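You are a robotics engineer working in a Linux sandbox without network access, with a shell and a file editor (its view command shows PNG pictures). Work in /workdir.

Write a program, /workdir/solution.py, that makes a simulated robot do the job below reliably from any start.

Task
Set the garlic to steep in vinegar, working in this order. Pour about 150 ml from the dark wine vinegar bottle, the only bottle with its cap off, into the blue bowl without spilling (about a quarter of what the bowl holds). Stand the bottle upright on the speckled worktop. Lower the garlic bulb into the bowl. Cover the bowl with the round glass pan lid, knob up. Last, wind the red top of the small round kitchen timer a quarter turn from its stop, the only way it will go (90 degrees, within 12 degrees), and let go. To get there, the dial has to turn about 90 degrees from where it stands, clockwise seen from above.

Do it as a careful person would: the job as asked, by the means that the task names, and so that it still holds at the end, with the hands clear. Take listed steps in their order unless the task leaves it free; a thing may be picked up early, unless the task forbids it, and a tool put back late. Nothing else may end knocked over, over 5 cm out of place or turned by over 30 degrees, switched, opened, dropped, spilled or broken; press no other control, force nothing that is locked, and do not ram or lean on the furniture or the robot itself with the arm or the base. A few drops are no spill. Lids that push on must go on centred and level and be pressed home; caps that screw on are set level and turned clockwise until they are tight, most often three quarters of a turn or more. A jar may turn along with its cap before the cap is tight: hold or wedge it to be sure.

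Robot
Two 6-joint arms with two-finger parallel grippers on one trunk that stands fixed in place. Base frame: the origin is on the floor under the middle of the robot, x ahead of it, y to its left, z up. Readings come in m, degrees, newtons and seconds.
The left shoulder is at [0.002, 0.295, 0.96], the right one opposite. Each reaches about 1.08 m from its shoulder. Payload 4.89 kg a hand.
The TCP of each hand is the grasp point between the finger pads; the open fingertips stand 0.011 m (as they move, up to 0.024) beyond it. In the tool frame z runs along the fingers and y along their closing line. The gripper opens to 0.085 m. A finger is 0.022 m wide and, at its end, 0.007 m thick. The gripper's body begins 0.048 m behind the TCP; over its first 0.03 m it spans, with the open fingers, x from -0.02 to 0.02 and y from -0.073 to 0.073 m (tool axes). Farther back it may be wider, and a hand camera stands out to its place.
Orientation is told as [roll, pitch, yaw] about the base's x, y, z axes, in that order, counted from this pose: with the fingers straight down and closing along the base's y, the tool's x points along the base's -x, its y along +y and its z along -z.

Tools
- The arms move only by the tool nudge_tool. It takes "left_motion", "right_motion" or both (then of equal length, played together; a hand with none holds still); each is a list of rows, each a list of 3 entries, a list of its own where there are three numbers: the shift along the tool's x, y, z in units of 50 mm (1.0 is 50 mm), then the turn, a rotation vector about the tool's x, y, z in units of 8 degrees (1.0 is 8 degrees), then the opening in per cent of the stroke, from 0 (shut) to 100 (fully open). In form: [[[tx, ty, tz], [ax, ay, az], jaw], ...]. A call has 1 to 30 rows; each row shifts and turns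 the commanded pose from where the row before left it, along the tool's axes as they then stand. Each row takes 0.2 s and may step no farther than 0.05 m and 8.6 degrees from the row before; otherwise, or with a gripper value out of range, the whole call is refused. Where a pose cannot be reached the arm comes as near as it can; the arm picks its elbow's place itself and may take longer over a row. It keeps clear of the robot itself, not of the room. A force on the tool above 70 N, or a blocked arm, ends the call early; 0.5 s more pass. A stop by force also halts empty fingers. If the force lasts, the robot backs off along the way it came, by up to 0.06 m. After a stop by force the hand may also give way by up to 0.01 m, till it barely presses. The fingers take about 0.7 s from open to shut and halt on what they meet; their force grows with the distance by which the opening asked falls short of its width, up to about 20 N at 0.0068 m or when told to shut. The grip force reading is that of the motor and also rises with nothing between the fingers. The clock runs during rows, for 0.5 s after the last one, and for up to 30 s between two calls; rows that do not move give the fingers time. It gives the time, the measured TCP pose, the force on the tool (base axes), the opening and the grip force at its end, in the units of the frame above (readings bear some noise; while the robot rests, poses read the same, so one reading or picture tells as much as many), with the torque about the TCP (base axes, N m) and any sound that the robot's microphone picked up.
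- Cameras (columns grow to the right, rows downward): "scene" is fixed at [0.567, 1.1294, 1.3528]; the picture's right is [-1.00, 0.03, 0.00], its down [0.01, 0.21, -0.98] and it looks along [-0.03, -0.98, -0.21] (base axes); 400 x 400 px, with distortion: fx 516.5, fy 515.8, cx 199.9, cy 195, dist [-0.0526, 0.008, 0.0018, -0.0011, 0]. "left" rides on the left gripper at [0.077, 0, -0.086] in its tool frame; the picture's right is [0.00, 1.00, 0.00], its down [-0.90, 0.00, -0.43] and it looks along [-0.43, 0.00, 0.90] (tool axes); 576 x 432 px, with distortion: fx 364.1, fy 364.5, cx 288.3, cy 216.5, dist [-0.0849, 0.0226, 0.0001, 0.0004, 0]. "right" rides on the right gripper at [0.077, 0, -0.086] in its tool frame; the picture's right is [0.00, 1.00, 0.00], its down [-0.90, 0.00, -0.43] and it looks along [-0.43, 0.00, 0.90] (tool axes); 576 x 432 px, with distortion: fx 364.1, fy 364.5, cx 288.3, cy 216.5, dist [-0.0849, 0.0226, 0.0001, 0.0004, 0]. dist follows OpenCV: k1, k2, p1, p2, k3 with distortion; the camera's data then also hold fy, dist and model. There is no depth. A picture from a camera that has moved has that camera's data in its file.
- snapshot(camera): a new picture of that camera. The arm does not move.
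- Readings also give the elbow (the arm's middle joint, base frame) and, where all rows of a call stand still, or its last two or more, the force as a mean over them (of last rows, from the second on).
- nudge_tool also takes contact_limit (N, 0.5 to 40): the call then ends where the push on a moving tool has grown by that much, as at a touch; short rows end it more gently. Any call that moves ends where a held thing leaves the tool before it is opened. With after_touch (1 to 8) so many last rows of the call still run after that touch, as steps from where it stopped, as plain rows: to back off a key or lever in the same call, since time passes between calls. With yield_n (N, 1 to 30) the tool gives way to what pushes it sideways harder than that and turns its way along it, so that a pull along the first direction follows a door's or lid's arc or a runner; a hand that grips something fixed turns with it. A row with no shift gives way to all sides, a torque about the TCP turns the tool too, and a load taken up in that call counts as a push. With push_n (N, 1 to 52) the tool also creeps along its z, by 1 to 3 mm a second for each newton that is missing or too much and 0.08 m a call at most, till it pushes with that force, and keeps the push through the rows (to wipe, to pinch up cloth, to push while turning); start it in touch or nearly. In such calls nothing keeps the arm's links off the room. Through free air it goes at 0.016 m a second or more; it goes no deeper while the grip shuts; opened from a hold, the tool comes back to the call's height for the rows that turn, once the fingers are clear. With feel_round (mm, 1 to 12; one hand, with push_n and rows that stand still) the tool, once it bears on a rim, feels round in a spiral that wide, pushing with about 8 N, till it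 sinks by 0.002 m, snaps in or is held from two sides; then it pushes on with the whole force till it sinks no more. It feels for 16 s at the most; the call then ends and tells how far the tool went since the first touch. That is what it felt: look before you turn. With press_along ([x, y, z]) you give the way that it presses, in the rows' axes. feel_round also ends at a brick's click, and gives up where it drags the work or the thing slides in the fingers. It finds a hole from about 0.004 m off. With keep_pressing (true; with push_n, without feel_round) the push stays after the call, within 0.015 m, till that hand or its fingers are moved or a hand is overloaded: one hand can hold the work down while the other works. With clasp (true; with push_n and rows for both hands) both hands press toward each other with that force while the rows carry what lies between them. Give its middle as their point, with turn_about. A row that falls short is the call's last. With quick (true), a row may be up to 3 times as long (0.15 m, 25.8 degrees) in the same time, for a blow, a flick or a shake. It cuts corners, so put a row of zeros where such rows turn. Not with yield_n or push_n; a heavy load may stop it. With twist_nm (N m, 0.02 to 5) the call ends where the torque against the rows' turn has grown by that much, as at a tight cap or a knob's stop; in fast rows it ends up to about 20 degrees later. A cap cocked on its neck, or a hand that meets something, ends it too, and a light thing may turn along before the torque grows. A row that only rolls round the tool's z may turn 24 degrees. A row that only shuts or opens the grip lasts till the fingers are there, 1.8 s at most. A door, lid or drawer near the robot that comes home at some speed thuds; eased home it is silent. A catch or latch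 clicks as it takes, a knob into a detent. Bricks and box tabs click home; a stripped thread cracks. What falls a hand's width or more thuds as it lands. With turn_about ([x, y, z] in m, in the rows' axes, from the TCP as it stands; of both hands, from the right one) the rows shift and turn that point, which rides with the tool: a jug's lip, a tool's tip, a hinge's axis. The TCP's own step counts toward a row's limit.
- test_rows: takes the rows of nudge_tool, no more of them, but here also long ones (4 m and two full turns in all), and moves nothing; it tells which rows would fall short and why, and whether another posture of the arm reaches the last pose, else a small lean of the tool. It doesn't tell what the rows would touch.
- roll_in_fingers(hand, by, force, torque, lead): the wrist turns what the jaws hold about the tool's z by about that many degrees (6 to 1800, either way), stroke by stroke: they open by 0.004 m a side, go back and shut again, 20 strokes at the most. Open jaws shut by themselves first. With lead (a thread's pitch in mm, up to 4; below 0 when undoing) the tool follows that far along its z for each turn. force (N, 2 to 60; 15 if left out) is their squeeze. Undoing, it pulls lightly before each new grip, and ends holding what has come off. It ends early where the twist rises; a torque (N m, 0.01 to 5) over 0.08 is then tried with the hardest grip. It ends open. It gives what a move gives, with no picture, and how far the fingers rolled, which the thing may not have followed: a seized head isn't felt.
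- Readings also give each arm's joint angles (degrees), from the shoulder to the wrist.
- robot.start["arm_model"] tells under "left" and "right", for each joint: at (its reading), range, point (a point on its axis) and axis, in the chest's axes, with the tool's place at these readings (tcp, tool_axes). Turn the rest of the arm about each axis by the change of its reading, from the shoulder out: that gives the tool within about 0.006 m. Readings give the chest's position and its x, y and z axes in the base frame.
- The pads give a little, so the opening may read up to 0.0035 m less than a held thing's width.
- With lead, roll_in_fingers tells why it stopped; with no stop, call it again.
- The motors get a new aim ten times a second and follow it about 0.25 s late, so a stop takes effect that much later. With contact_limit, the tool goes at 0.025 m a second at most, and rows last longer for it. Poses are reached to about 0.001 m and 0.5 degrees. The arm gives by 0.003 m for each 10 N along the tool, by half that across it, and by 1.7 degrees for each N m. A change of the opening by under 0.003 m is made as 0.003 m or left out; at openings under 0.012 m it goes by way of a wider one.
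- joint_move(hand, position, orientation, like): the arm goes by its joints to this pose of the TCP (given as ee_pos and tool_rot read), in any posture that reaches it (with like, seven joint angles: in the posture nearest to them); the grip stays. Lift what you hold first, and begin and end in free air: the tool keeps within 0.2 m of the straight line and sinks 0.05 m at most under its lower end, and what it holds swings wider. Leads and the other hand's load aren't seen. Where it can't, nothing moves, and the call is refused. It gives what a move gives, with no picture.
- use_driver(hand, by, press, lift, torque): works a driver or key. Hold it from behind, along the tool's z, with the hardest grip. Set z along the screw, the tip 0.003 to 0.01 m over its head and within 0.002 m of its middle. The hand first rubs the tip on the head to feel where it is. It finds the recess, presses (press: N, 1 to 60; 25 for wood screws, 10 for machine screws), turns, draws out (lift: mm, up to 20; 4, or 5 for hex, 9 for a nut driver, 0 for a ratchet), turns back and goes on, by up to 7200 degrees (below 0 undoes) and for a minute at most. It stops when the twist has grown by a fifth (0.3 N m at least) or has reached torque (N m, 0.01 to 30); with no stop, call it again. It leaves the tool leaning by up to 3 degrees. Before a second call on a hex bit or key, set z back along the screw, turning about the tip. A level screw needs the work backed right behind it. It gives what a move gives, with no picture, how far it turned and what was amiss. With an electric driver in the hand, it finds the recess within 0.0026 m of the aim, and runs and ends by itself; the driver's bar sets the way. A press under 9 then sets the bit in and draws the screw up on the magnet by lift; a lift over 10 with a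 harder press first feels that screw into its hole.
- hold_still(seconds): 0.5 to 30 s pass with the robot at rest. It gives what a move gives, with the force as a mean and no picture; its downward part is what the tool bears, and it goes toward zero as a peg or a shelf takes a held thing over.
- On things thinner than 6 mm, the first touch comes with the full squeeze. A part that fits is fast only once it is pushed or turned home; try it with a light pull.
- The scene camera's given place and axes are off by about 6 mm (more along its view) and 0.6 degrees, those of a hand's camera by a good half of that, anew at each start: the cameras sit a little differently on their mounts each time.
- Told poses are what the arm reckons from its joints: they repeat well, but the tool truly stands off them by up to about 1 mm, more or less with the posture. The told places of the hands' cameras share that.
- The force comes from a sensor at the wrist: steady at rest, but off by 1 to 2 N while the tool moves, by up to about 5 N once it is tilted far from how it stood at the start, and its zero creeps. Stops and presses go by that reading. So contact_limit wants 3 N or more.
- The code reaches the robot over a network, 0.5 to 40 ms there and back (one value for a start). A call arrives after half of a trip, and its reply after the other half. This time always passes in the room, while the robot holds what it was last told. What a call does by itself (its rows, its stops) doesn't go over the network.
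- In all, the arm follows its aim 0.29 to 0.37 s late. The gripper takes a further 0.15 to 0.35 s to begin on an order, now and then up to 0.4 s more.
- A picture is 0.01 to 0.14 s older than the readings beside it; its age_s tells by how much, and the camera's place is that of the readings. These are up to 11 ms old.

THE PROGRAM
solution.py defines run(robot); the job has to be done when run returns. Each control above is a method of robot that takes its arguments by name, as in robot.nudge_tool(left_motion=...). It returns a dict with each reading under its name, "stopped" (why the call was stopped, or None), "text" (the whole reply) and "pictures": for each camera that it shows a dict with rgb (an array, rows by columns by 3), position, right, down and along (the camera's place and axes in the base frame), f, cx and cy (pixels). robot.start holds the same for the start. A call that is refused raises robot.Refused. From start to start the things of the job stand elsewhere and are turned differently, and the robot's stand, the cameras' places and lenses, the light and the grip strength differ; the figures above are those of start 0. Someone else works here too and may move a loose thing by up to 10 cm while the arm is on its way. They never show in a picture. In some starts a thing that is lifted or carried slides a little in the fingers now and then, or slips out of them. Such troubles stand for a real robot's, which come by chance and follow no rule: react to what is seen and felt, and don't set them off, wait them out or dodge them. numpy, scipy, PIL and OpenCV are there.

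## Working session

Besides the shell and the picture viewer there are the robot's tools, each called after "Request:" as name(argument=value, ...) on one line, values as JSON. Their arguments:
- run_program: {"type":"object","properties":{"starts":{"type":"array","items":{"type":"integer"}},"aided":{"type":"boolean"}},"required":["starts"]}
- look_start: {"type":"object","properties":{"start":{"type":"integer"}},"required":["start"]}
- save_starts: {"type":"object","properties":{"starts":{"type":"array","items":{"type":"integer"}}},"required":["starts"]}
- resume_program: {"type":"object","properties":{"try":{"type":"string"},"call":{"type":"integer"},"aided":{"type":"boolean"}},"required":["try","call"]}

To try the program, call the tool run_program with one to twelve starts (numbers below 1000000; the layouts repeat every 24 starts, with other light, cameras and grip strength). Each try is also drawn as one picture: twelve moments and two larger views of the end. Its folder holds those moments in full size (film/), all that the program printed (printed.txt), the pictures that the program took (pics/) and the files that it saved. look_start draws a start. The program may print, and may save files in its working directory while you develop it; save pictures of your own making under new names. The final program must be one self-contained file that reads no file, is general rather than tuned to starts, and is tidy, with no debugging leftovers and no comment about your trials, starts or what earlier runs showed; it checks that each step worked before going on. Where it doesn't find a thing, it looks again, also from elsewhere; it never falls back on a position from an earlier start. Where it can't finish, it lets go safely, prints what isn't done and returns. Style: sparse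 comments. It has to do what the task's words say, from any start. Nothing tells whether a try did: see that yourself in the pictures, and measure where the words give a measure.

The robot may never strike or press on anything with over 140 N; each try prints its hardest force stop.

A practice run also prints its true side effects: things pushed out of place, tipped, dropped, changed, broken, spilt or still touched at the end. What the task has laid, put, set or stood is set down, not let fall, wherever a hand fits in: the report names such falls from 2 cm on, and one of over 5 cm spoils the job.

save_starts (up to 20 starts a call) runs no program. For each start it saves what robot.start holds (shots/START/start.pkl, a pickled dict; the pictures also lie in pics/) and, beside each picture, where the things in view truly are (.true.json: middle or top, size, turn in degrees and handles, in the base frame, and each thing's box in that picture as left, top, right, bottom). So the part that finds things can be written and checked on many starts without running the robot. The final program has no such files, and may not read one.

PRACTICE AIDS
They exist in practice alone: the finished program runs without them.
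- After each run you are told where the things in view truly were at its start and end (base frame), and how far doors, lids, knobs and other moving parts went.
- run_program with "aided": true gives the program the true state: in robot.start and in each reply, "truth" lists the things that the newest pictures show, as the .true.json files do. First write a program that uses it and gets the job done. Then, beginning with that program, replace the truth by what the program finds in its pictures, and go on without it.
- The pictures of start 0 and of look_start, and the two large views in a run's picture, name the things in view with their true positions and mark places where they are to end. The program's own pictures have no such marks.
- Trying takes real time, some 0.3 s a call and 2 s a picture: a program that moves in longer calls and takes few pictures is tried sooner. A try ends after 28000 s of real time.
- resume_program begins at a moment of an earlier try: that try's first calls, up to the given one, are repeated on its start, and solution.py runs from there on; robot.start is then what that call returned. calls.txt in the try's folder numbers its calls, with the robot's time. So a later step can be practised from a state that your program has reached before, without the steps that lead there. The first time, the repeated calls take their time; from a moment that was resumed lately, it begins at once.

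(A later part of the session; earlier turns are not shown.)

Request:
run_program(starts=[3009,3011,3012,3013,3017,3018,3020,3022])

```text
start 3009: the program ran to its end; ended at 294 s after 185 calls; force stops 0; side effects: none; picture: runs/031_start3009/film.png
truly, at the start (base frame, m): wine vinegar bottle middle [0.779, 0.115, 1.071], turned 95.0 degrees; cereal bowl middle [0.56, -0.14, 0.979], turned -90.0 degrees; corner worktop top [0.68, -0.24, 0.945], turned -90.0 degrees; garlic bulb middle [0.762, 0.025, 0.973], turned -90.0 degrees; saucepan lid middle [0.492, 0.062, 0.974], turned 76.0 degrees; dial middle [0.479, -0.396, 0.993], turned to 0.0 degrees (shut 0.0, open 355.0); mixer lid middle [0.72, -0.37, 1.26], turned -90.0 degrees; mixer jug middle [0.668, -0.37, 1.129], turned -90.0 degrees; mixer dial middle [0.529, -0.43, 0.989], turned to 0.0 degrees (shut 0.0, open 90.0); kitchen timer middle [0.479, -0.396, 0.962], turned 179.0 degrees; jug mixer plug middle [0.47, -0.628, 1.1], turned -180.0 degrees; jug mixer middle [0.694, -0.37, 1.101], turned -90.0 degrees; jug mixer cord middle [0.523, -0.584, 0.972]; front large ring knob middle [0.39, 0.54, 0.872], turned to 0.0 degrees (shut 0.0, open 150.0); front small ring knob middle [0.39, 0.425, 0.872], turned to 0.0 degrees (shut 0.0, open 150.0); wine vinegar bottle cap middle [0.72, -0.18, 0.954], turned -90.0 degrees
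truly, at the end (base frame, m): wine vinegar bottle middle [0.627, -0.012, 1.071], turned 95.0 degrees; cereal bowl middle [0.56, -0.14, 0.979], turned -90.0 degrees; corner worktop top [0.68, -0.24, 0.945], turned -90.0 degrees; garlic bulb middle [0.558, -0.14, 0.981], turned -99.0 degrees; saucepan lid middle [0.56, -0.141, 1.042], turned 26.0 degrees; dial middle [0.478, -0.397, 0.993], turned to 88.5 degrees (shut 0.0, open 355.0); jug mixer plug middle [0.47, -0.628, 1.1], turned -180.0 degrees; mixer lid middle [0.72, -0.37, 1.26], turned -90.0 degrees; mixer jug middle [0.668, -0.37, 1.129], turned -90.0 degrees; mixer dial middle [0.529, -0.43, 0.989], turned to 0.0 degrees (shut 0.0, open 90.0); kitchen timer middle [0.478, -0.397, 0.962], turned 177.0 degrees; jug mixer cord middle [0.523, -0.584, 0.972]; jug mixer middle [0.694, -0.37, 1.101], turned -90.0 degrees; back small ring knob middle [0.39, 0.31, 0.872], turned to 0.0 degrees (shut 0.0, open 150.0); back large ring knob middle [0.39, 0.195, 0.872], turned to 0.0 degrees (shut 0.0, open 150.0)
truly, parts that move: dial turns from 0 (shut) to 355 (open) degrees: 0 at the start, 0 to 89.4 on the way, 88.5 at the end; mixer dial turns from 0 (shut) to 90 (open) degrees: 0 at the start, 0 to 0 on the way, 0 at the end; front large ring knob turns from 0 (shut) to 150 (open) degrees: 0 at the start, 0 to 0 on the way, 0 at the end; front small ring knob turns from 0 (shut) to 150 (open) degrees: 0 at the start, 0 to 0 on the way, 0 at the end; back small ring knob turns from 0 (shut) to 150 (open) degrees: 0 at the start, 0 to 0 on the way, 0 at the end; back large ring knob turns from 0 (shut) to 150 (open) degrees: 0 at the start, 0 to 0 on the way, 0 at the end; top corner unit drawer slides from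 0 (shut) to 475 (open) mm: 0 at the start, 0 to 0 on the way, 0 at the end; oven temperature dial turns from 0 (shut) to 260 (open) degrees: 0 at the start, 0 to 0 on the way, 0 at the end
Done: about 150 ml poured, timer wound by 92 degrees

start 3011: the program ran to its end; ended at 284 s after 186 calls; force stops 0; side effects: none; picture: runs/031_start3011/film.png
truly, at the start (base frame, m): wine vinegar bottle middle [0.804, 0.11, 1.071], turned -159.0 degrees; cereal bowl middle [0.56, -0.14, 0.979], turned -90.0 degrees; corner worktop top [0.68, -0.24, 0.945], turned -90.0 degrees; garlic bulb middle [0.762, 0.025, 0.973], turned -90.0 degrees; saucepan lid middle [0.531, 0.068, 0.974], turned -160.0 degrees; dial middle [0.416, -0.419, 0.993], turned to 0.0 degrees (shut 0.0, open 355.0); mixer lid middle [0.72, -0.37, 1.26], turned -90.0 degrees; mixer jug middle [0.667, -0.37, 1.129], turned -90.0 degrees; kitchen timer middle [0.416, -0.419, 0.962], turned 111.0 degrees; mixer dial middle [0.529, -0.43, 0.989], turned to 0.0 degrees (shut 0.0, open 90.0); front large ring knob middle [0.39, 0.54, 0.872], turned to 0.0 degrees (shut 0.0, open 150.0); jug mixer plug middle [0.47, -0.628, 1.1], turned 180.0 degrees; front small ring knob middle [0.39, 0.425, 0.872], turned to 0.0 degrees (shut 0.0, open 150.0); jug mixer middle [0.694, -0.37, 1.101], turned -90.0 degrees
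truly, at the end (base frame, m): wine vinegar bottle middle [0.64, -0.025, 1.071], turned -158.0 degrees; cereal bowl middle [0.56, -0.14, 0.979], turned -90.0 degrees; garlic bulb middle [0.554, -0.138, 0.981], turned -80.0 degrees; saucepan lid middle [0.559, -0.142, 1.042], turned 180.0 degrees; dial middle [0.417, -0.42, 0.993], turned to 89.6 degrees (shut 0.0, open 355.0); jug mixer plug middle [0.47, -0.628, 1.1], turned 180.0 degrees; mixer lid middle [0.72, -0.37, 1.26], turned -90.0 degrees; mixer jug middle [0.667, -0.37, 1.129], turned -90.0 degrees; mixer dial middle [0.529, -0.43, 0.989], turned to 0.0 degrees (shut 0.0, open 90.0); kitchen timer middle [0.417, -0.42, 0.962], turned 109.0 degrees; jug mixer cord middle [0.523, -0.584, 0.972]; jug mixer middle [0.694, -0.37, 1.101], turned -90.0 degrees; back small ring knob middle [0.39, 0.31, 0.872], turned to 0.0 degrees (shut 0.0, open 150.0); back large ring knob middle [0.39, 0.195, 0.872], turned to 0.0 degrees (shut 0.0, open 150.0)
truly, parts that move: dial turns from 0 (shut) to 355 (open) degrees: 0 at the start, 0 to 90.3 on the way, 89.6 at the end; mixer dial turns from 0 (shut) to 90 (open) degrees: 0 at the start, 0 to 0 on the way, 0 at the end; front large ring knob turns from 0 (shut) to 150 (open) degrees: 0 at the start, 0 to 0 on the way, 0 at the end; front small ring knob turns from 0 (shut) to 150 (open) degrees: 0 at the start, 0 to 0 on the way, 0 at the end; back small ring knob turns from 0 (shut) to 150 (open) degrees: 0 at the start, 0 to 0 on the way, 0 at the end; back large ring knob turns from 0 (shut) to 150 (open) degrees: 0 at the start, 0 to 0 on the way, 0 at the end; top corner unit drawer slides from 0 (shut) to 475 (open) mm: 0 at the start, 0 to 0 on the way,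 0 at the end
Done: about 164 ml poured, timer wound by 92 degrees

start 3012: the program ran to its end; ended at 374 s after 230 calls; force stops 0; side effects: none; picture: runs/031_start3012/film.png
truly, at the start (base frame, m): wine vinegar bottle middle [0.669, 0.09, 1.071], turned -153.0 degrees; cereal bowl middle [0.56, -0.14, 0.979], turned -90.0 degrees; corner worktop top [0.68, -0.24, 0.945], turned -90.0 degrees; garlic bulb middle [0.762, 0.025, 0.973], turned -90.0 degrees; saucepan lid middle [0.5, 0.04, 0.974], turned -90.0 degrees; dial middle [0.423, -0.215, 0.993], turned to 0.0 degrees (shut 0.0, open 355.0); front large ring knob middle [0.39, 0.54, 0.872], turned to 0.0 degrees (shut 0.0, open 150.0); kitchen timer middle [0.423, -0.215, 0.962], turned 117.0 degrees; front small ring knob middle [0.39, 0.425, 0.872], turned to 0.0 degrees (shut 0.0, open 150.0); mixer lid middle [0.72, -0.37, 1.26], turned -90.0 degrees; mixer jug middle [0.667, -0.37, 1.129], turned -90.0 degrees; back small ring knob middle [0.39, 0.31, 0.872], turned to 0.0 degrees (shut 0.0, open 150.0)
truly, at the end (base frame, m): wine vinegar bottle middle [0.644, -0.014, 1.071], turned -154.0 degrees; cereal bowl middle [0.56, -0.14, 0.979], turned -90.0 degrees; corner worktop top [0.68, -0.24, 0.945], turned -90.0 degrees; garlic bulb middle [0.559, -0.14, 0.981], turned -85.0 degrees; saucepan lid middle [0.559, -0.14, 1.042], turned -180.0 degrees; dial middle [0.423, -0.215, 0.993], turned to 90.1 degrees (shut 0.0, open 355.0); jug mixer plug middle [0.47, -0.628, 1.1], turned 180.0 degrees; mixer lid middle [0.72, -0.37, 1.26], turned -90.0 degrees; mixer jug middle [0.667, -0.37, 1.129], turned -90.0 degrees; mixer dial middle [0.529, -0.43, 0.989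], turned to 0.0 degrees (shut 0.0, open 90.0); kitchen timer middle [0.423, -0.215, 0.962], turned 116.0 degrees; jug mixer cord middle [0.523, -0.584, 0.972]; jug mixer middle [0.694, -0.37, 1.101], turned -90.0 degrees; back small ring knob middle [0.39, 0.31, 0.872], turned to 0.0 degrees (shut 0.0, open 150.0); back large ring knob middle [0.39, 0.195, 0.872], turned to 0.0 degrees (shut 0.0, open 150.0); cider vinegar bottle cap middle [0.876, 0.115, 1.166], turned -99.0 degrees
truly, parts that move: dial turns from 0 (shut) to 355 (open) degrees: 0 at the start, 0 to 90.9 on the way, 90.1 at the end; front large ring knob turns from 0 (shut) to 150 (open) degrees: 0 at the start, 0 to 0 on the way, 0 at the end; front small ring knob turns from 0 (shut) to 150 (open) degrees: 0 at the start, 0 to 0 on the way, 0 at the end; back small ring knob turns from 0 (shut) to 150 (open) degrees: 0 at the start, 0 to 0 on the way, 0 at the end; back large ring knob turns from 0 (shut) to 150 (open) degrees: 0 at the start, 0 to 0 on the way, 0 at the end; mixer dial turns from 0 (shut) to 90 (open) degrees: 0 at the start, 0 to 0 on the way, 0 at the end; top corner unit drawer slides from 0 (shut) to 475 (open) mm: 0 at the start, 0 to 0 on the way, 0 at the end
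cover_bowl: the lid slipped out
cover_bowl: the lid slipped out
Done: about 145 ml poured, timer wound by 92 degrees

start 3013: the program ran to its end; ended at 285 s after 189 calls; force stops 0; side effects: none; picture: runs/031_start3013/film.png
truly, at the start (base frame, m): wine vinegar bottle middle [0.804, 0.11, 1.071], turned -159.0 degrees; cereal bowl middle [0.56, -0.14, 0.979], turned -90.0 degrees; garlic bulb middle [0.671, 0.083, 0.973], turned -173.0 degrees; saucepan lid middle [0.5, 0.04, 0.974], turned -90.0 degrees; dial middle [0.488, -0.292, 0.993], turned to 0.0 degrees (shut 0.0, open 355.0); mixer lid middle [0.72, -0.37, 1.26], turned -90.0 degrees; mixer jug middle [0.667, -0.37, 1.129], turned -90.0 degrees; kitchen timer middle [0.488, -0.292, 0.962], turned -98.0 degrees; mixer dial middle [0.529, -0.43, 0.989], turned to 0.0 degrees (shut 0.0, open 90.0); jug mixer middle [0.694, -0.37, 1.101], turned -90.0 degrees; jug mixer plug middle [0.47, -0.628, 1.1], turned 180.0 degrees; bicarbonate lid middle [0.728, -0.05, 1.061], turned -162.0 degrees; soy sauce bottle cap middle [0.835, -0.185, 1.112], turned -161.0 degrees; wine vinegar bottle cap middle [0.72, -0.18, 0.954], turned -90.0 degrees; olive oil bottle cap middle [0.846, -0.095, 1.218], turned -98.0 degrees; jug mixer cord middle [0.523, -0.584, 0.972]
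truly, at the end (base frame, m): wine vinegar bottle middle [0.784, 0.108, 1.071], turned -158.0 degrees; cereal bowl middle [0.56, -0.14, 0.979], turned -90.0 degrees; corner worktop top [0.68, -0.24, 0.945], turned -90.0 degrees; garlic bulb middle [0.559, -0.14, 0.981], turned 166.0 degrees; saucepan lid middle [0.56, -0.139, 1.042], turned -70.0 degrees; dial middle [0.488, -0.292, 0.993], turned to 90.2 degrees (shut 0.0, open 355.0); jug mixer plug middle [0.47, -0.628, 1.1], turned 180.0 degrees; mixer lid middle [0.72, -0.37, 1.26], turned -90.0 degrees; mixer jug middle [0.667, -0.37, 1.129], turned -90.0 degrees; mixer dial middle [0.529, -0.43, 0.989], turned to 0.0 degrees (shut 0.0, open 90.0); kitchen timer middle [0.488, -0.292, 0.962], turned -99.0 degrees; jug mixer cord middle [0.523, -0.584, 0.972]; jug mixer middle [0.694, -0.37, 1.101], turned -90.0 degrees; back small ring knob middle [0.39, 0.31, 0.872], turned to 0.0 degrees (shut 0.0, open 150.0); back large ring knob middle [0.39, 0.195, 0.872], turned to 0.0 degrees (shut 0.0, open 150.0)
truly, parts that move: dial turns from 0 (shut) to 355 (open) degrees: 0 at the start, 0 to 90.9 on the way, 90.2 at the end; mixer dial turns from 0 (shut) to 90 (open) degrees: 0 at the start, 0 to 0 on the way, 0 at the end; back small ring knob turns from 0 (shut) to 150 (open) degrees: 0 at the start, 0 to 0 on the way, 0 at the end; back large ring knob turns from 0 (shut) to 150 (open) degrees: 0 at the start, 0 to 0 on the way, 0 at the end; front small ring knob turns from 0 (shut) to 150 (open) degrees: 0 at the start, 0 to 0 on the way, 0 at the end; top corner unit drawer slides from 0 (shut) to 475 (open) mm: 0 at the start, 0 to 0 on the way, 0 at the end; oven temperature dial turns from 0 (shut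) to 260 (open) degrees: 0 at the start, 0 to 0 on the way, 0 at the end
Done: about 147 ml poured, timer wound by 92 degrees

start 3017: the program ran to its end; ended at 293 s after 191 calls; force stops 0; side effects: none; picture: runs/031_start3017/film.png
truly, at the start (base frame, m): wine vinegar bottle middle [0.804, 0.11, 1.071], turned -159.0 degrees; cereal bowl middle [0.56, -0.14, 0.979], turned -90.0 degrees; corner worktop top [0.68, -0.24, 0.945], turned -90.0 degrees; garlic bulb middle [0.65, 0.082, 0.973], turned -58.0 degrees; saucepan lid middle [0.5, 0.068, 0.974], turned 87.0 degrees; dial middle [0.427, -0.239, 0.993], turned to 0.0 degrees (shut 0.0, open 355.0); kitchen timer middle [0.427, -0.239, 0.962], turned -20.0 degrees; back large ring knob middle [0.39, 0.195, 0.872], turned to 0.0 degrees (shut 0.0, open 150.0); mixer lid middle [0.72, -0.37, 1.26], turned -90.0 degrees; mixer jug middle [0.668, -0.37, 1.129], turned -90.0 degrees; back small ring knob middle [0.39, 0.31, 0.872], turned to 0.0 degrees (shut 0.0, open 150.0)
truly, at the end (base frame, m): wine vinegar bottle middle [0.782, 0.107, 1.071], turned -148.0 degrees; cereal bowl middle [0.56, -0.14, 0.979], turned -90.0 degrees; corner worktop top [0.68, -0.24, 0.945], turned -90.0 degrees; garlic bulb middle [0.56, -0.138, 0.981], turned -77.0 degrees; saucepan lid middle [0.561, -0.138, 1.042], turned 37.0 degrees; dial middle [0.427, -0.239, 0.993], turned to 90.9 degrees (shut 0.0, open 355.0); jug mixer plug middle [0.47, -0.628, 1.1], turned -180.0 degrees; mixer lid middle [0.72, -0.37, 1.26], turned -90.0 degrees; mixer jug middle [0.668, -0.37, 1.129], turned -90.0 degrees; mixer dial middle [0.529, -0.43, 0.989], turned to 0.0 degrees (shut 0.0, open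 90.0); kitchen timer middle [0.427, -0.239, 0.962], turned -21.0 degrees; jug mixer cord middle [0.523, -0.584, 0.972]; jug mixer middle [0.694, -0.37, 1.101], turned -90.0 degrees; back small ring knob middle [0.39, 0.31, 0.872], turned to 0.0 degrees (shut 0.0, open 150.0); back large ring knob middle [0.39, 0.195, 0.872], turned to 0.0 degrees (shut 0.0, open 150.0)
truly, parts that move: dial turns from 0 (shut) to 355 (open) degrees: 0 at the start, 0 to 91.6 on the way, 90.9 at the end; back large ring knob turns from 0 (shut) to 150 (open) degrees: 0 at the start, 0 to 0 on the way, 0 at the end; back small ring knob turns from 0 (shut) to 150 (open) degrees: 0 at the start, 0 to 0 on the way, 0 at the end; front small ring knob turns from 0 (shut) to 150 (open) degrees: 0 at the start, 0 to 0 on the way, 0 at the end; mixer dial turns from 0 (shut) to 90 (open) degrees: 0 at the start, 0 to 0 on the way, 0 at the end; top corner unit drawer slides from 0 (shut) to 475 (open) mm: 0 at the start, 0 to 0 on the way, 0 at the end; oven temperature dial turns from 0 (shut) to 260 (open) degrees: 0 at the start, 0 to 0 on the way, 0 at the end; second corner unit drawer slides from 0 (shut) to 475 (open) mm: 0 at the start, 0 to 0 on the way, 0 at the end
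Done: about 150 ml poured, timer wound by 92 degrees

start 3018: the program ran to its end; ended at 275 s after 186 calls; force stops 0; side effects: none; picture: runs/031_start3018/film.png
truly, at the start (base frame, m): wine vinegar bottle middle [0.762, 0.116, 1.071], turned -81.0 degrees; cereal bowl middle [0.471, -0.146, 0.979], turned 0.0 degrees; corner worktop top [0.68, -0.24, 0.945], turned -90.0 degrees; garlic bulb middle [0.63, -0.118, 0.973], turned -162.0 degrees; saucepan lid middle [0.503, 0.068, 0.974], turned -172.0 degrees; dial middle [0.463, -0.426, 0.993], turned to 0.0 degrees (shut 0.0, open 355.0); front large ring knob middle [0.39, 0.54, 0.872], turned to 0.0 degrees (shut 0.0, open 150.0); mixer jug middle [0.668, -0.37, 1.129], turned -90.0 degrees; kitchen timer middle [0.463, -0.426, 0.962], turned 147.0 degrees; mixer dial middle [0.529, -0.43, 0.989], turned to 0.0 degrees (shut 0.0, open 90.0); front small ring knob middle [0.39, 0.425, 0.872], turned to 0.0 degrees (shut 0.0, open 150.0)
truly, at the end (base frame, m): wine vinegar bottle middle [0.749, 0.096, 1.071], turned -81.0 degrees; cereal bowl middle [0.471, -0.146, 0.979], turned 0.0 degrees; corner worktop top [0.68, -0.24, 0.945], turned -90.0 degrees; garlic bulb middle [0.469, -0.146, 0.981], turned -172.0 degrees; saucepan lid middle [0.47, -0.146, 1.042], turned 158.0 degrees; dial middle [0.463, -0.426, 0.993], turned to 91.0 degrees (shut 0.0, open 355.0); jug mixer plug middle [0.47, -0.628, 1.1], turned -180.0 degrees; mixer lid middle [0.72, -0.37, 1.26], turned -90.0 degrees; mixer jug middle [0.668, -0.37, 1.129], turned -90.0 degrees; mixer dial middle [0.529, -0.43, 0.989], turned to 0.0 degrees (shut 0.0, open 90.0); kitchen timer middle [0.463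, -0.426, 0.962], turned 147.0 degrees; jug mixer cord middle [0.523, -0.584, 0.972]; jug mixer middle [0.694, -0.37, 1.101], turned -90.0 degrees; back small ring knob middle [0.39, 0.31, 0.872], turned to 0.0 degrees (shut 0.0, open 150.0); back large ring knob middle [0.39, 0.195, 0.872], turned to 0.0 degrees (shut 0.0, open 150.0); front small ring knob middle [0.39, 0.425, 0.872], turned to 0.0 degrees (shut 0.0, open 150.0)
truly, parts that move: dial turns from 0 (shut) to 355 (open) degrees: 0 at the start, 0 to 91.9 on the way, 91 at the end; front large ring knob turns from 0 (shut) to 150 (open) degrees: 0 at the start, 0 to 0 on the way, 0 at the end; mixer dial turns from 0 (shut) to 90 (open) degrees: 0 at the start, 0 to 0 on the way, 0 at the end; front small ring knob turns from 0 (shut) to 150 (open) degrees: 0 at the start, 0 to 0 on the way, 0 at the end; back small ring knob turns from 0 (shut) to 150 (open) degrees: 0 at the start, 0 to 0 on the way, 0 at the end; back large ring knob turns from 0 (shut) to 150 (open) degrees: 0 at the start, 0 to 0 on the way, 0 at the end; top corner unit drawer slides from 0 (shut) to 475 (open) mm: 0 at the start, 0 to 0 on the way, 0 at the end; oven temperature dial turns from 0 (shut) to 260 (open) degrees: 0 at the start, 0 to 0 on the way, 0 at the end
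Done: about 154 ml poured, timer wound by 92 degrees

start 3020: the program ran to its end; ended at 313 s after 203 calls; force stops 0; side effects: none; picture: runs/031_start3020/film.png
truly, at the start (base frame, m): wine vinegar bottle middle [0.804, 0.11, 1.071], turned -159.0 degrees; cereal bowl middle [0.514, -0.13, 0.979], turned -4.0 degrees; corner worktop top [0.68, -0.24, 0.945], turned -90.0 degrees; garlic bulb middle [0.64, 0.099, 0.973], turned 47.0 degrees; saucepan lid middle [0.469, 0.058, 0.974], turned 91.0 degrees; dial middle [0.421, -0.284, 0.993], turned to 0.0 degrees (shut 0.0, open 355.0); front large ring knob middle [0.39, 0.54, 0.872], turned to 0.0 degrees (shut 0.0, open 150.0); kitchen timer middle [0.421, -0.284, 0.962], turned -100.0 degrees; front small ring knob middle [0.39, 0.425, 0.872], turned to 0.0 degrees (shut 0.0, open 150.0); mixer lid middle [0.72, -0.37, 1.26], turned -90.0 degrees; mixer jug middle [0.667, -0.37, 1.129], turned -90.0 degrees; back small ring knob middle [0.39, 0.31, 0.872], turned to 0.0 degrees (shut 0.0, open 150.0); mixer dial middle [0.529, -0.43, 0.989], turned to 0.0 degrees (shut 0.0, open 90.0)
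truly, at the end (base frame, m): wine vinegar bottle middle [0.784, 0.107, 1.071], turned -155.0 degrees; cereal bowl middle [0.514, -0.13, 0.979], turned -4.0 degrees; corner worktop top [0.68, -0.24, 0.945], turned -90.0 degrees; garlic bulb middle [0.513, -0.131, 0.981], turned 28.0 degrees; saucepan lid middle [0.513, -0.132, 1.042], turned 66.0 degrees; dial middle [0.42, -0.283, 0.993], turned to 91.3 degrees (shut 0.0, open 355.0); jug mixer plug middle [0.47, -0.628, 1.1], turned 180.0 degrees; mixer lid middle [0.72, -0.37, 1.26], turned -90.0 degrees; mixer jug middle [0.667, -0.37, 1.129], turned -90.0 degrees; mixer dial middle [0.529, -0.43, 0.989], turned to 0.0 degrees (shut 0.0, open 90.0); kitchen timer middle [0.42, -0.283, 0.962], turned -100.0 degrees; jug mixer cord middle [0.523, -0.584, 0.972]; jug mixer middle [0.694, -0.37, 1.101], turned -90.0 degrees
truly, parts that move: dial turns from 0 (shut) to 355 (open) degrees: 0 at the start, 0 to 92 on the way, 91.3 at the end; front large ring knob turns from 0 (shut) to 150 (open) degrees: 0 at the start, 0 to 0 on the way, 0 at the end; front small ring knob turns from 0 (shut) to 150 (open) degrees: 0 at the start, 0 to 0 on the way, 0 at the end; back small ring knob turns from 0 (shut) to 150 (open) degrees: 0 at the start, 0 to 0 on the way, 0 at the end; mixer dial turns from 0 (shut) to 90 (open) degrees: 0 at the start, 0 to 0 on the way, 0 at the end; back large ring knob turns from 0 (shut) to 150 (open) degrees: 0 at the start, 0 to 0 on the way, 0 at the end; top corner unit drawer slides from 0 (shut) to 475 (open) mm: 0 at the start, 0 to 0 on the way, 0 at the end
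add_garlic: a move was refused: it found no way there; nothing moved
cover_bowl: the lid slipped out
Done: about 160 ml poured, timer wound by 92 degrees

start 3022: the program ran to its end; ended at 290 s after 197 calls; force stops 0; side effects: none; picture: runs/031_start3022/film.png
truly, at the start (base frame, m): wine vinegar bottle middle [0.804, 0.11, 1.071], turned -159.0 degrees; cereal bowl middle [0.56, -0.14, 0.979], turned -90.0 degrees; corner worktop top [0.68, -0.24, 0.945], turned -90.0 degrees; garlic bulb middle [0.701, 0.09, 0.973], turned 107.0 degrees; saucepan lid middle [0.488, 0.071, 0.974], turned -85.0 degrees; dial middle [0.416, -0.247, 0.993], turned to 0.0 degrees (shut 0.0, open 355.0); front large ring knob middle [0.39, 0.54, 0.872], turned to 0.0 degrees (shut 0.0, open 150.0); front small ring knob middle [0.39, 0.425, 0.872], turned to 0.0 degrees (shut 0.0, open 150.0); kitchen timer middle [0.416, -0.247, 0.962], turned -67.0 degrees; mixer lid middle [0.72, -0.37, 1.26], turned -90.0 degrees; back small ring knob middle [0.39, 0.31, 0.872], turned to 0.0 degrees (shut 0.0, open 150.0); mixer jug middle [0.668, -0.37, 1.129], turned -90.0 degrees
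truly, at the end (base frame, m): wine vinegar bottle middle [0.785, 0.108, 1.071], turned -158.0 degrees; cereal bowl middle [0.56, -0.14, 0.979], turned -90.0 degrees; corner worktop top [0.68, -0.24, 0.945], turned -90.0 degrees; garlic bulb middle [0.559, -0.142, 0.981], turned 85.0 degrees; saucepan lid middle [0.56, -0.142, 1.042], turned -65.0 degrees; dial middle [0.416, -0.247, 0.993], turned to 89.8 degrees (shut 0.0, open 355.0); jug mixer plug middle [0.47, -0.628, 1.1], turned -180.0 degrees; mixer lid middle [0.72, -0.37, 1.26], turned -90.0 degrees; mixer jug middle [0.668, -0.37, 1.129], turned -90.0 degrees; mixer dial middle [0.529, -0.43, 0.989], turned to 0.0 degrees (shut 0.0, open 90.0); kitchen timer middle [0.416, -0.247, 0.962], turned -68.0 degrees; jug mixer cord middle [0.523, -0.584, 0.972]; jug mixer middle [0.694, -0.37, 1.101], turned -90.0 degrees; back small ring knob middle [0.39, 0.31, 0.872], turned to 0.0 degrees (shut 0.0, open 150.0); back large ring knob middle [0.39, 0.195, 0.872], turned to 0.0 degrees (shut 0.0, open 150.0); cider vinegar bottle cap middle [0.876, 0.115, 1.166], turned -99.0 degrees
truly, parts that move: dial turns from 0 (shut) to 355 (open) degrees: 0 at the start, 0 to 90.5 on the way, 89.8 at the end; front large ring knob turns from 0 (shut) to 150 (open) degrees: 0 at the start, 0 to 0 on the way, 0 at the end; front small ring knob turns from 0 (shut) to 150 (open) degrees: 0 at the start, 0 to 0 on the way, 0 at the end; back small ring knob turns from 0 (shut) to 150 (open) degrees: 0 at the start, 0 to 0 on the way, 0 at the end; back large ring knob turns from 0 (shut) to 150 (open) degrees: 0 at the start, 0 to 0 on the way, 0 at the end; mixer dial turns from 0 (shut) to 90 (open) degrees: 0 at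 the start, 0 to 0 on the way, 0 at the end; top corner unit drawer slides from 0 (shut) to 475 (open) mm: 0 at the start, 0 to 0 on the way, 0 at the end
Done: about 159 ml poured, timer wound by 92 degrees
```

```bash
cd /workdir; grep -n -B4 -A5 joint_move runs/031_start3020/calls.txt | tail -40; grep -l refused runs/*/printed.txt; cat dev/mont.py; ls runs/031_start3020/film
```

```text
20-20 29.7 s snapshot
21-21 33.0 s nudge_tool
22-22 33.0 s snapshot
23-23 36.2 s nudge_tool
24:24 39.9 s joint_move
25-25 41.0 s hold_still
26-26 42.2 s nudge_tool
27-27 42.3 s snapshot
28-28 45.0 s nudge_tool
29-29 45.0 s snapshot
--
121-121 171.8 s nudge_tool
122-122 174.7 s nudge_tool
123-123 174.8 s snapshot
124-124 178.0 s nudge_tool
125:125 181.9 s joint_move
126-126 183.0 s hold_still
127-127 186.8 s nudge_tool
128-128 186.8 s snapshot
129-129 189.2 s nudge_tool
130-130 189.2 s snapshot
runs/004_start2/printed.txt
runs/031_start3020/printed.txt
import sys,pickle
from PIL import Image, ImageDraw
d=sys.argv[1]; N=sys.argv[2:]
c=min(3,len(N)); W=Image.new('RGB',(576*c,432*((len(N)+c-1)//c)))
for i,n in enumerate(N):
    im=Image.open(f'{d}/{n}').convert('RGB') if n.endswith('png') else Image.fromarray(pickle.load(open(f'{d}/{n}.pkl','rb'))['rgb'])
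    ImageDraw.Draw(im).text((4,4),n,fill=(0,255,0)); W.paste(im,((i%c)*576,(i//c)*432))
W.save('/workdir/dev/m.png')
00_0s.png
01_20s.png
02_40s.png
03_78s.png
04_99s.png
05_118s.png
06_141s.png
07_178s.png
08_210s.png
09_236s.png
10_279s.png
11_313s.png
```

View /workdir/runs/031_start3020/film.png

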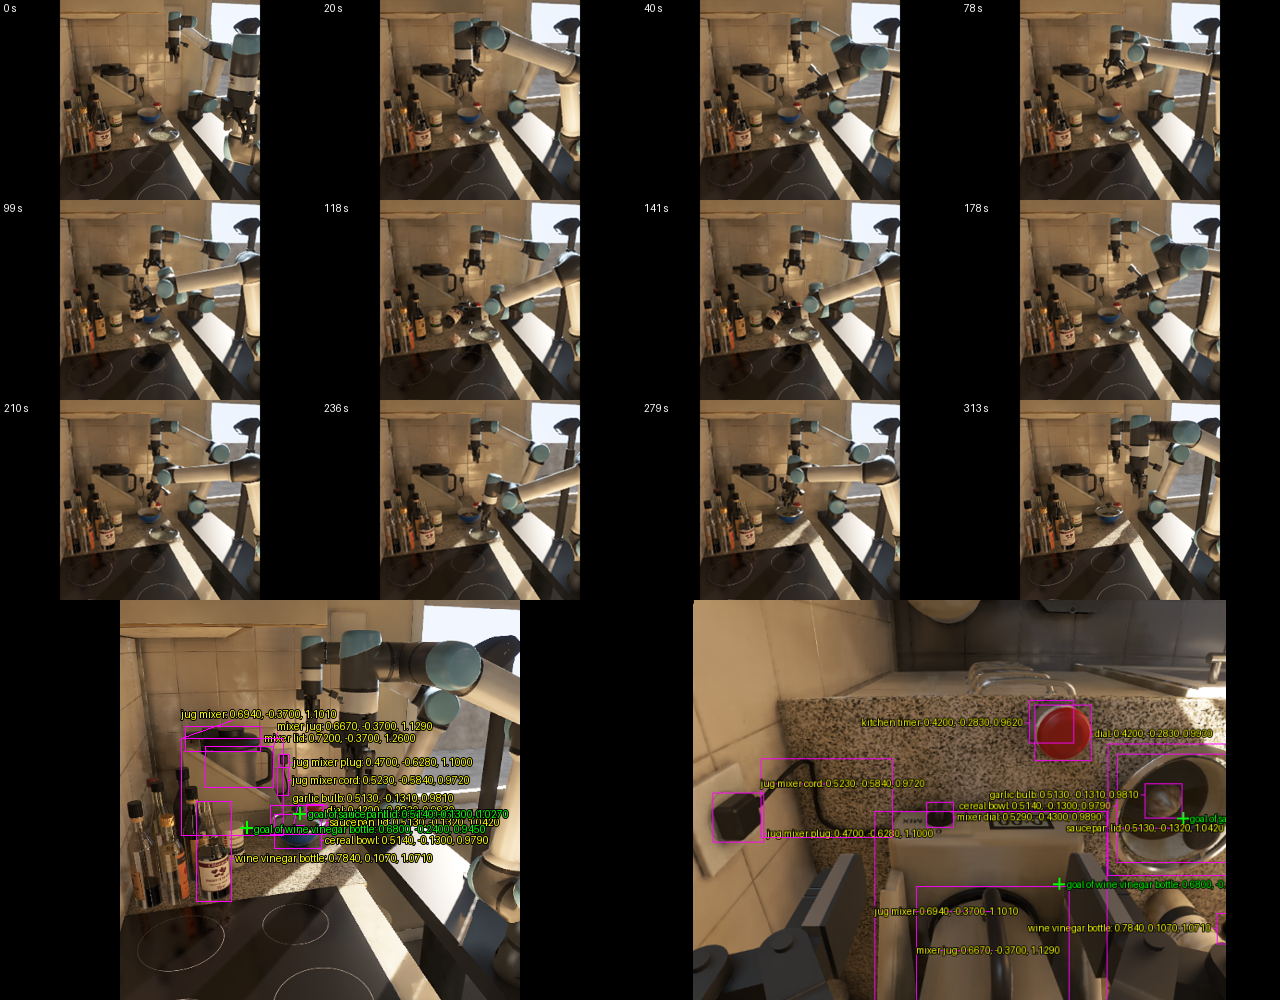

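View /workdir/runs/031_start3012/film.png

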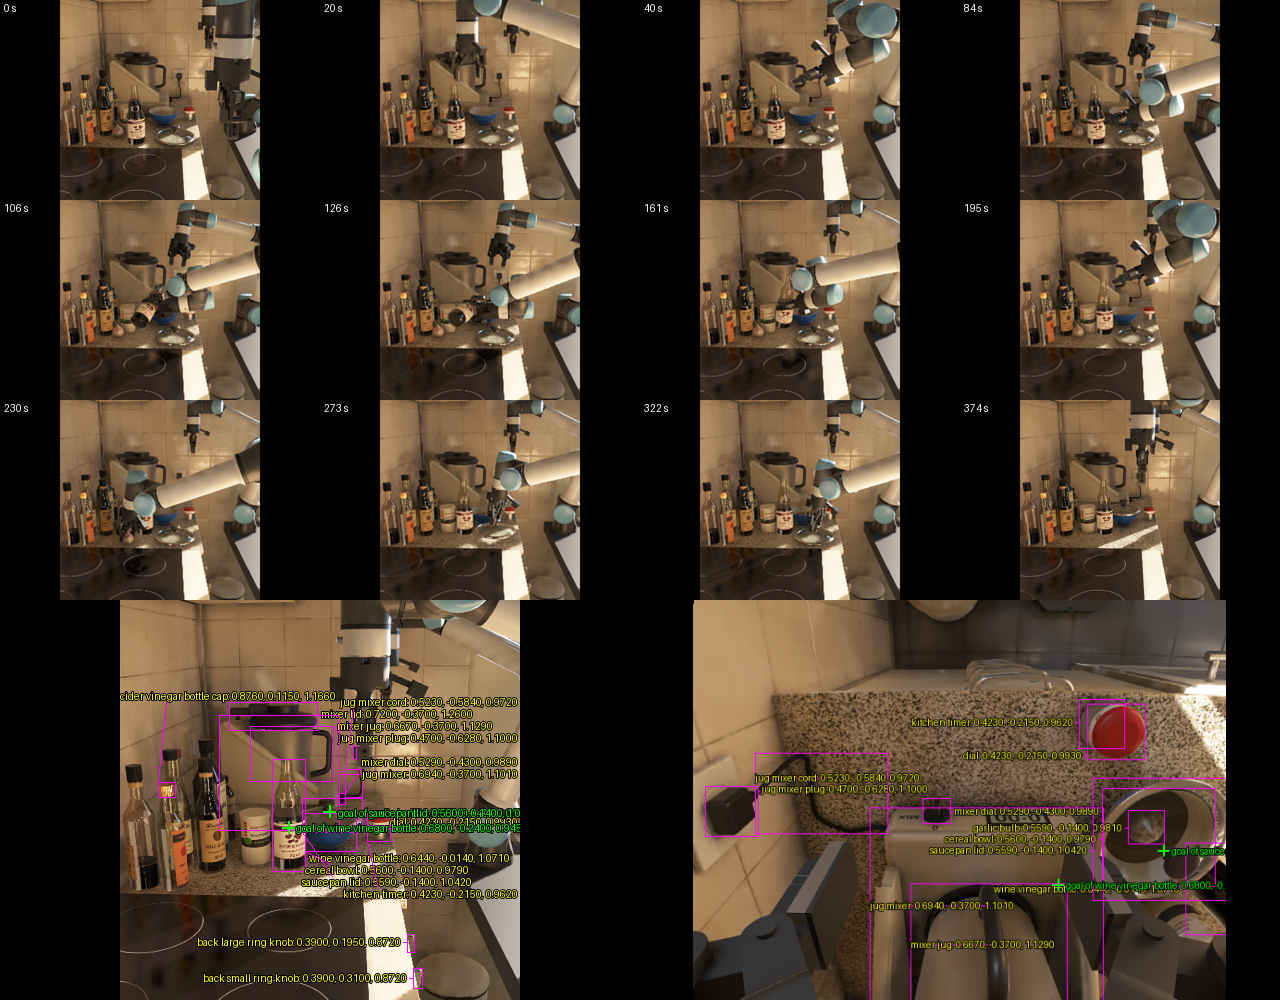

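```bash
cd /workdir; cmp solution.py dev/final_v3.py && cmp solution.py runs/031_start3012/solution.py && echo same; grep -nE "^\s*#" solution.py; grep -nE "^(import|from)" solution.py; grep -niE "start [0-9]|trial|debug|truth|\.json|\.pkl|open\(" solution.py; cat runs/029_*/printed.txt runs/030_*/printed.txt runs/031_*/printed.txt | sort | uniq -c | sort -k4 | head -30
```

```text
same
14:# The part of the room that is mapped: its corner and its size in 1 mm cells.
27:# Geometry
92:# Pictures
257:# The things of the job
352:    # Its outline shows well only as high as the vinegar stands.
465:# The room
474:    # The wall cupboards and the side of the cooker hood hang this far over the worktop and back from its edge.
542:# The arms
711:# Planning
949:# The job
956:# Tool poses as position, heading, dip and roll.
981:    # Looking
1081:    # Moving
1168:    # The steps
1286:                # The bottle has shifted in the fingers and may lean: have another look at it.
2:import collections
3:import functools
4:import itertools
6:import cv2
7:import numpy as np
8:from scipy import ndimage
9:from scipy.optimize import least_squares
10:from scipy.spatial.transform import Rotation, Slerp
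      1 Done: about 141 ml poured, timer wound by 92 degrees
      1 Done: about 144 ml poured, timer wound by 92 degrees
      2 Done: about 145 ml poured, timer wound by 92 degrees
      4 Done: about 147 ml poured, timer wound by 92 degrees
      2 Done: about 148 ml poured, timer wound by 92 degrees
      2 Done: about 150 ml poured, timer wound by 92 degrees
      1 Done: about 151 ml poured, timer wound by 92 degrees
      2 Done: about 154 ml poured, timer wound by 92 degrees
      1 Done: about 156 ml poured, timer wound by 92 degrees
      4 Done: about 157 ml poured, timer wound by 92 degrees
      1 Done: about 159 ml poured, timer wound by 92 degrees
      2 Done: about 160 ml poured, timer wound by 92 degrees
      1 Done: about 164 ml poured, timer wound by 92 degrees
      3 cover_bowl: the lid slipped out
      1 add_garlic: a move was refused: it found no way there; nothing moved
```

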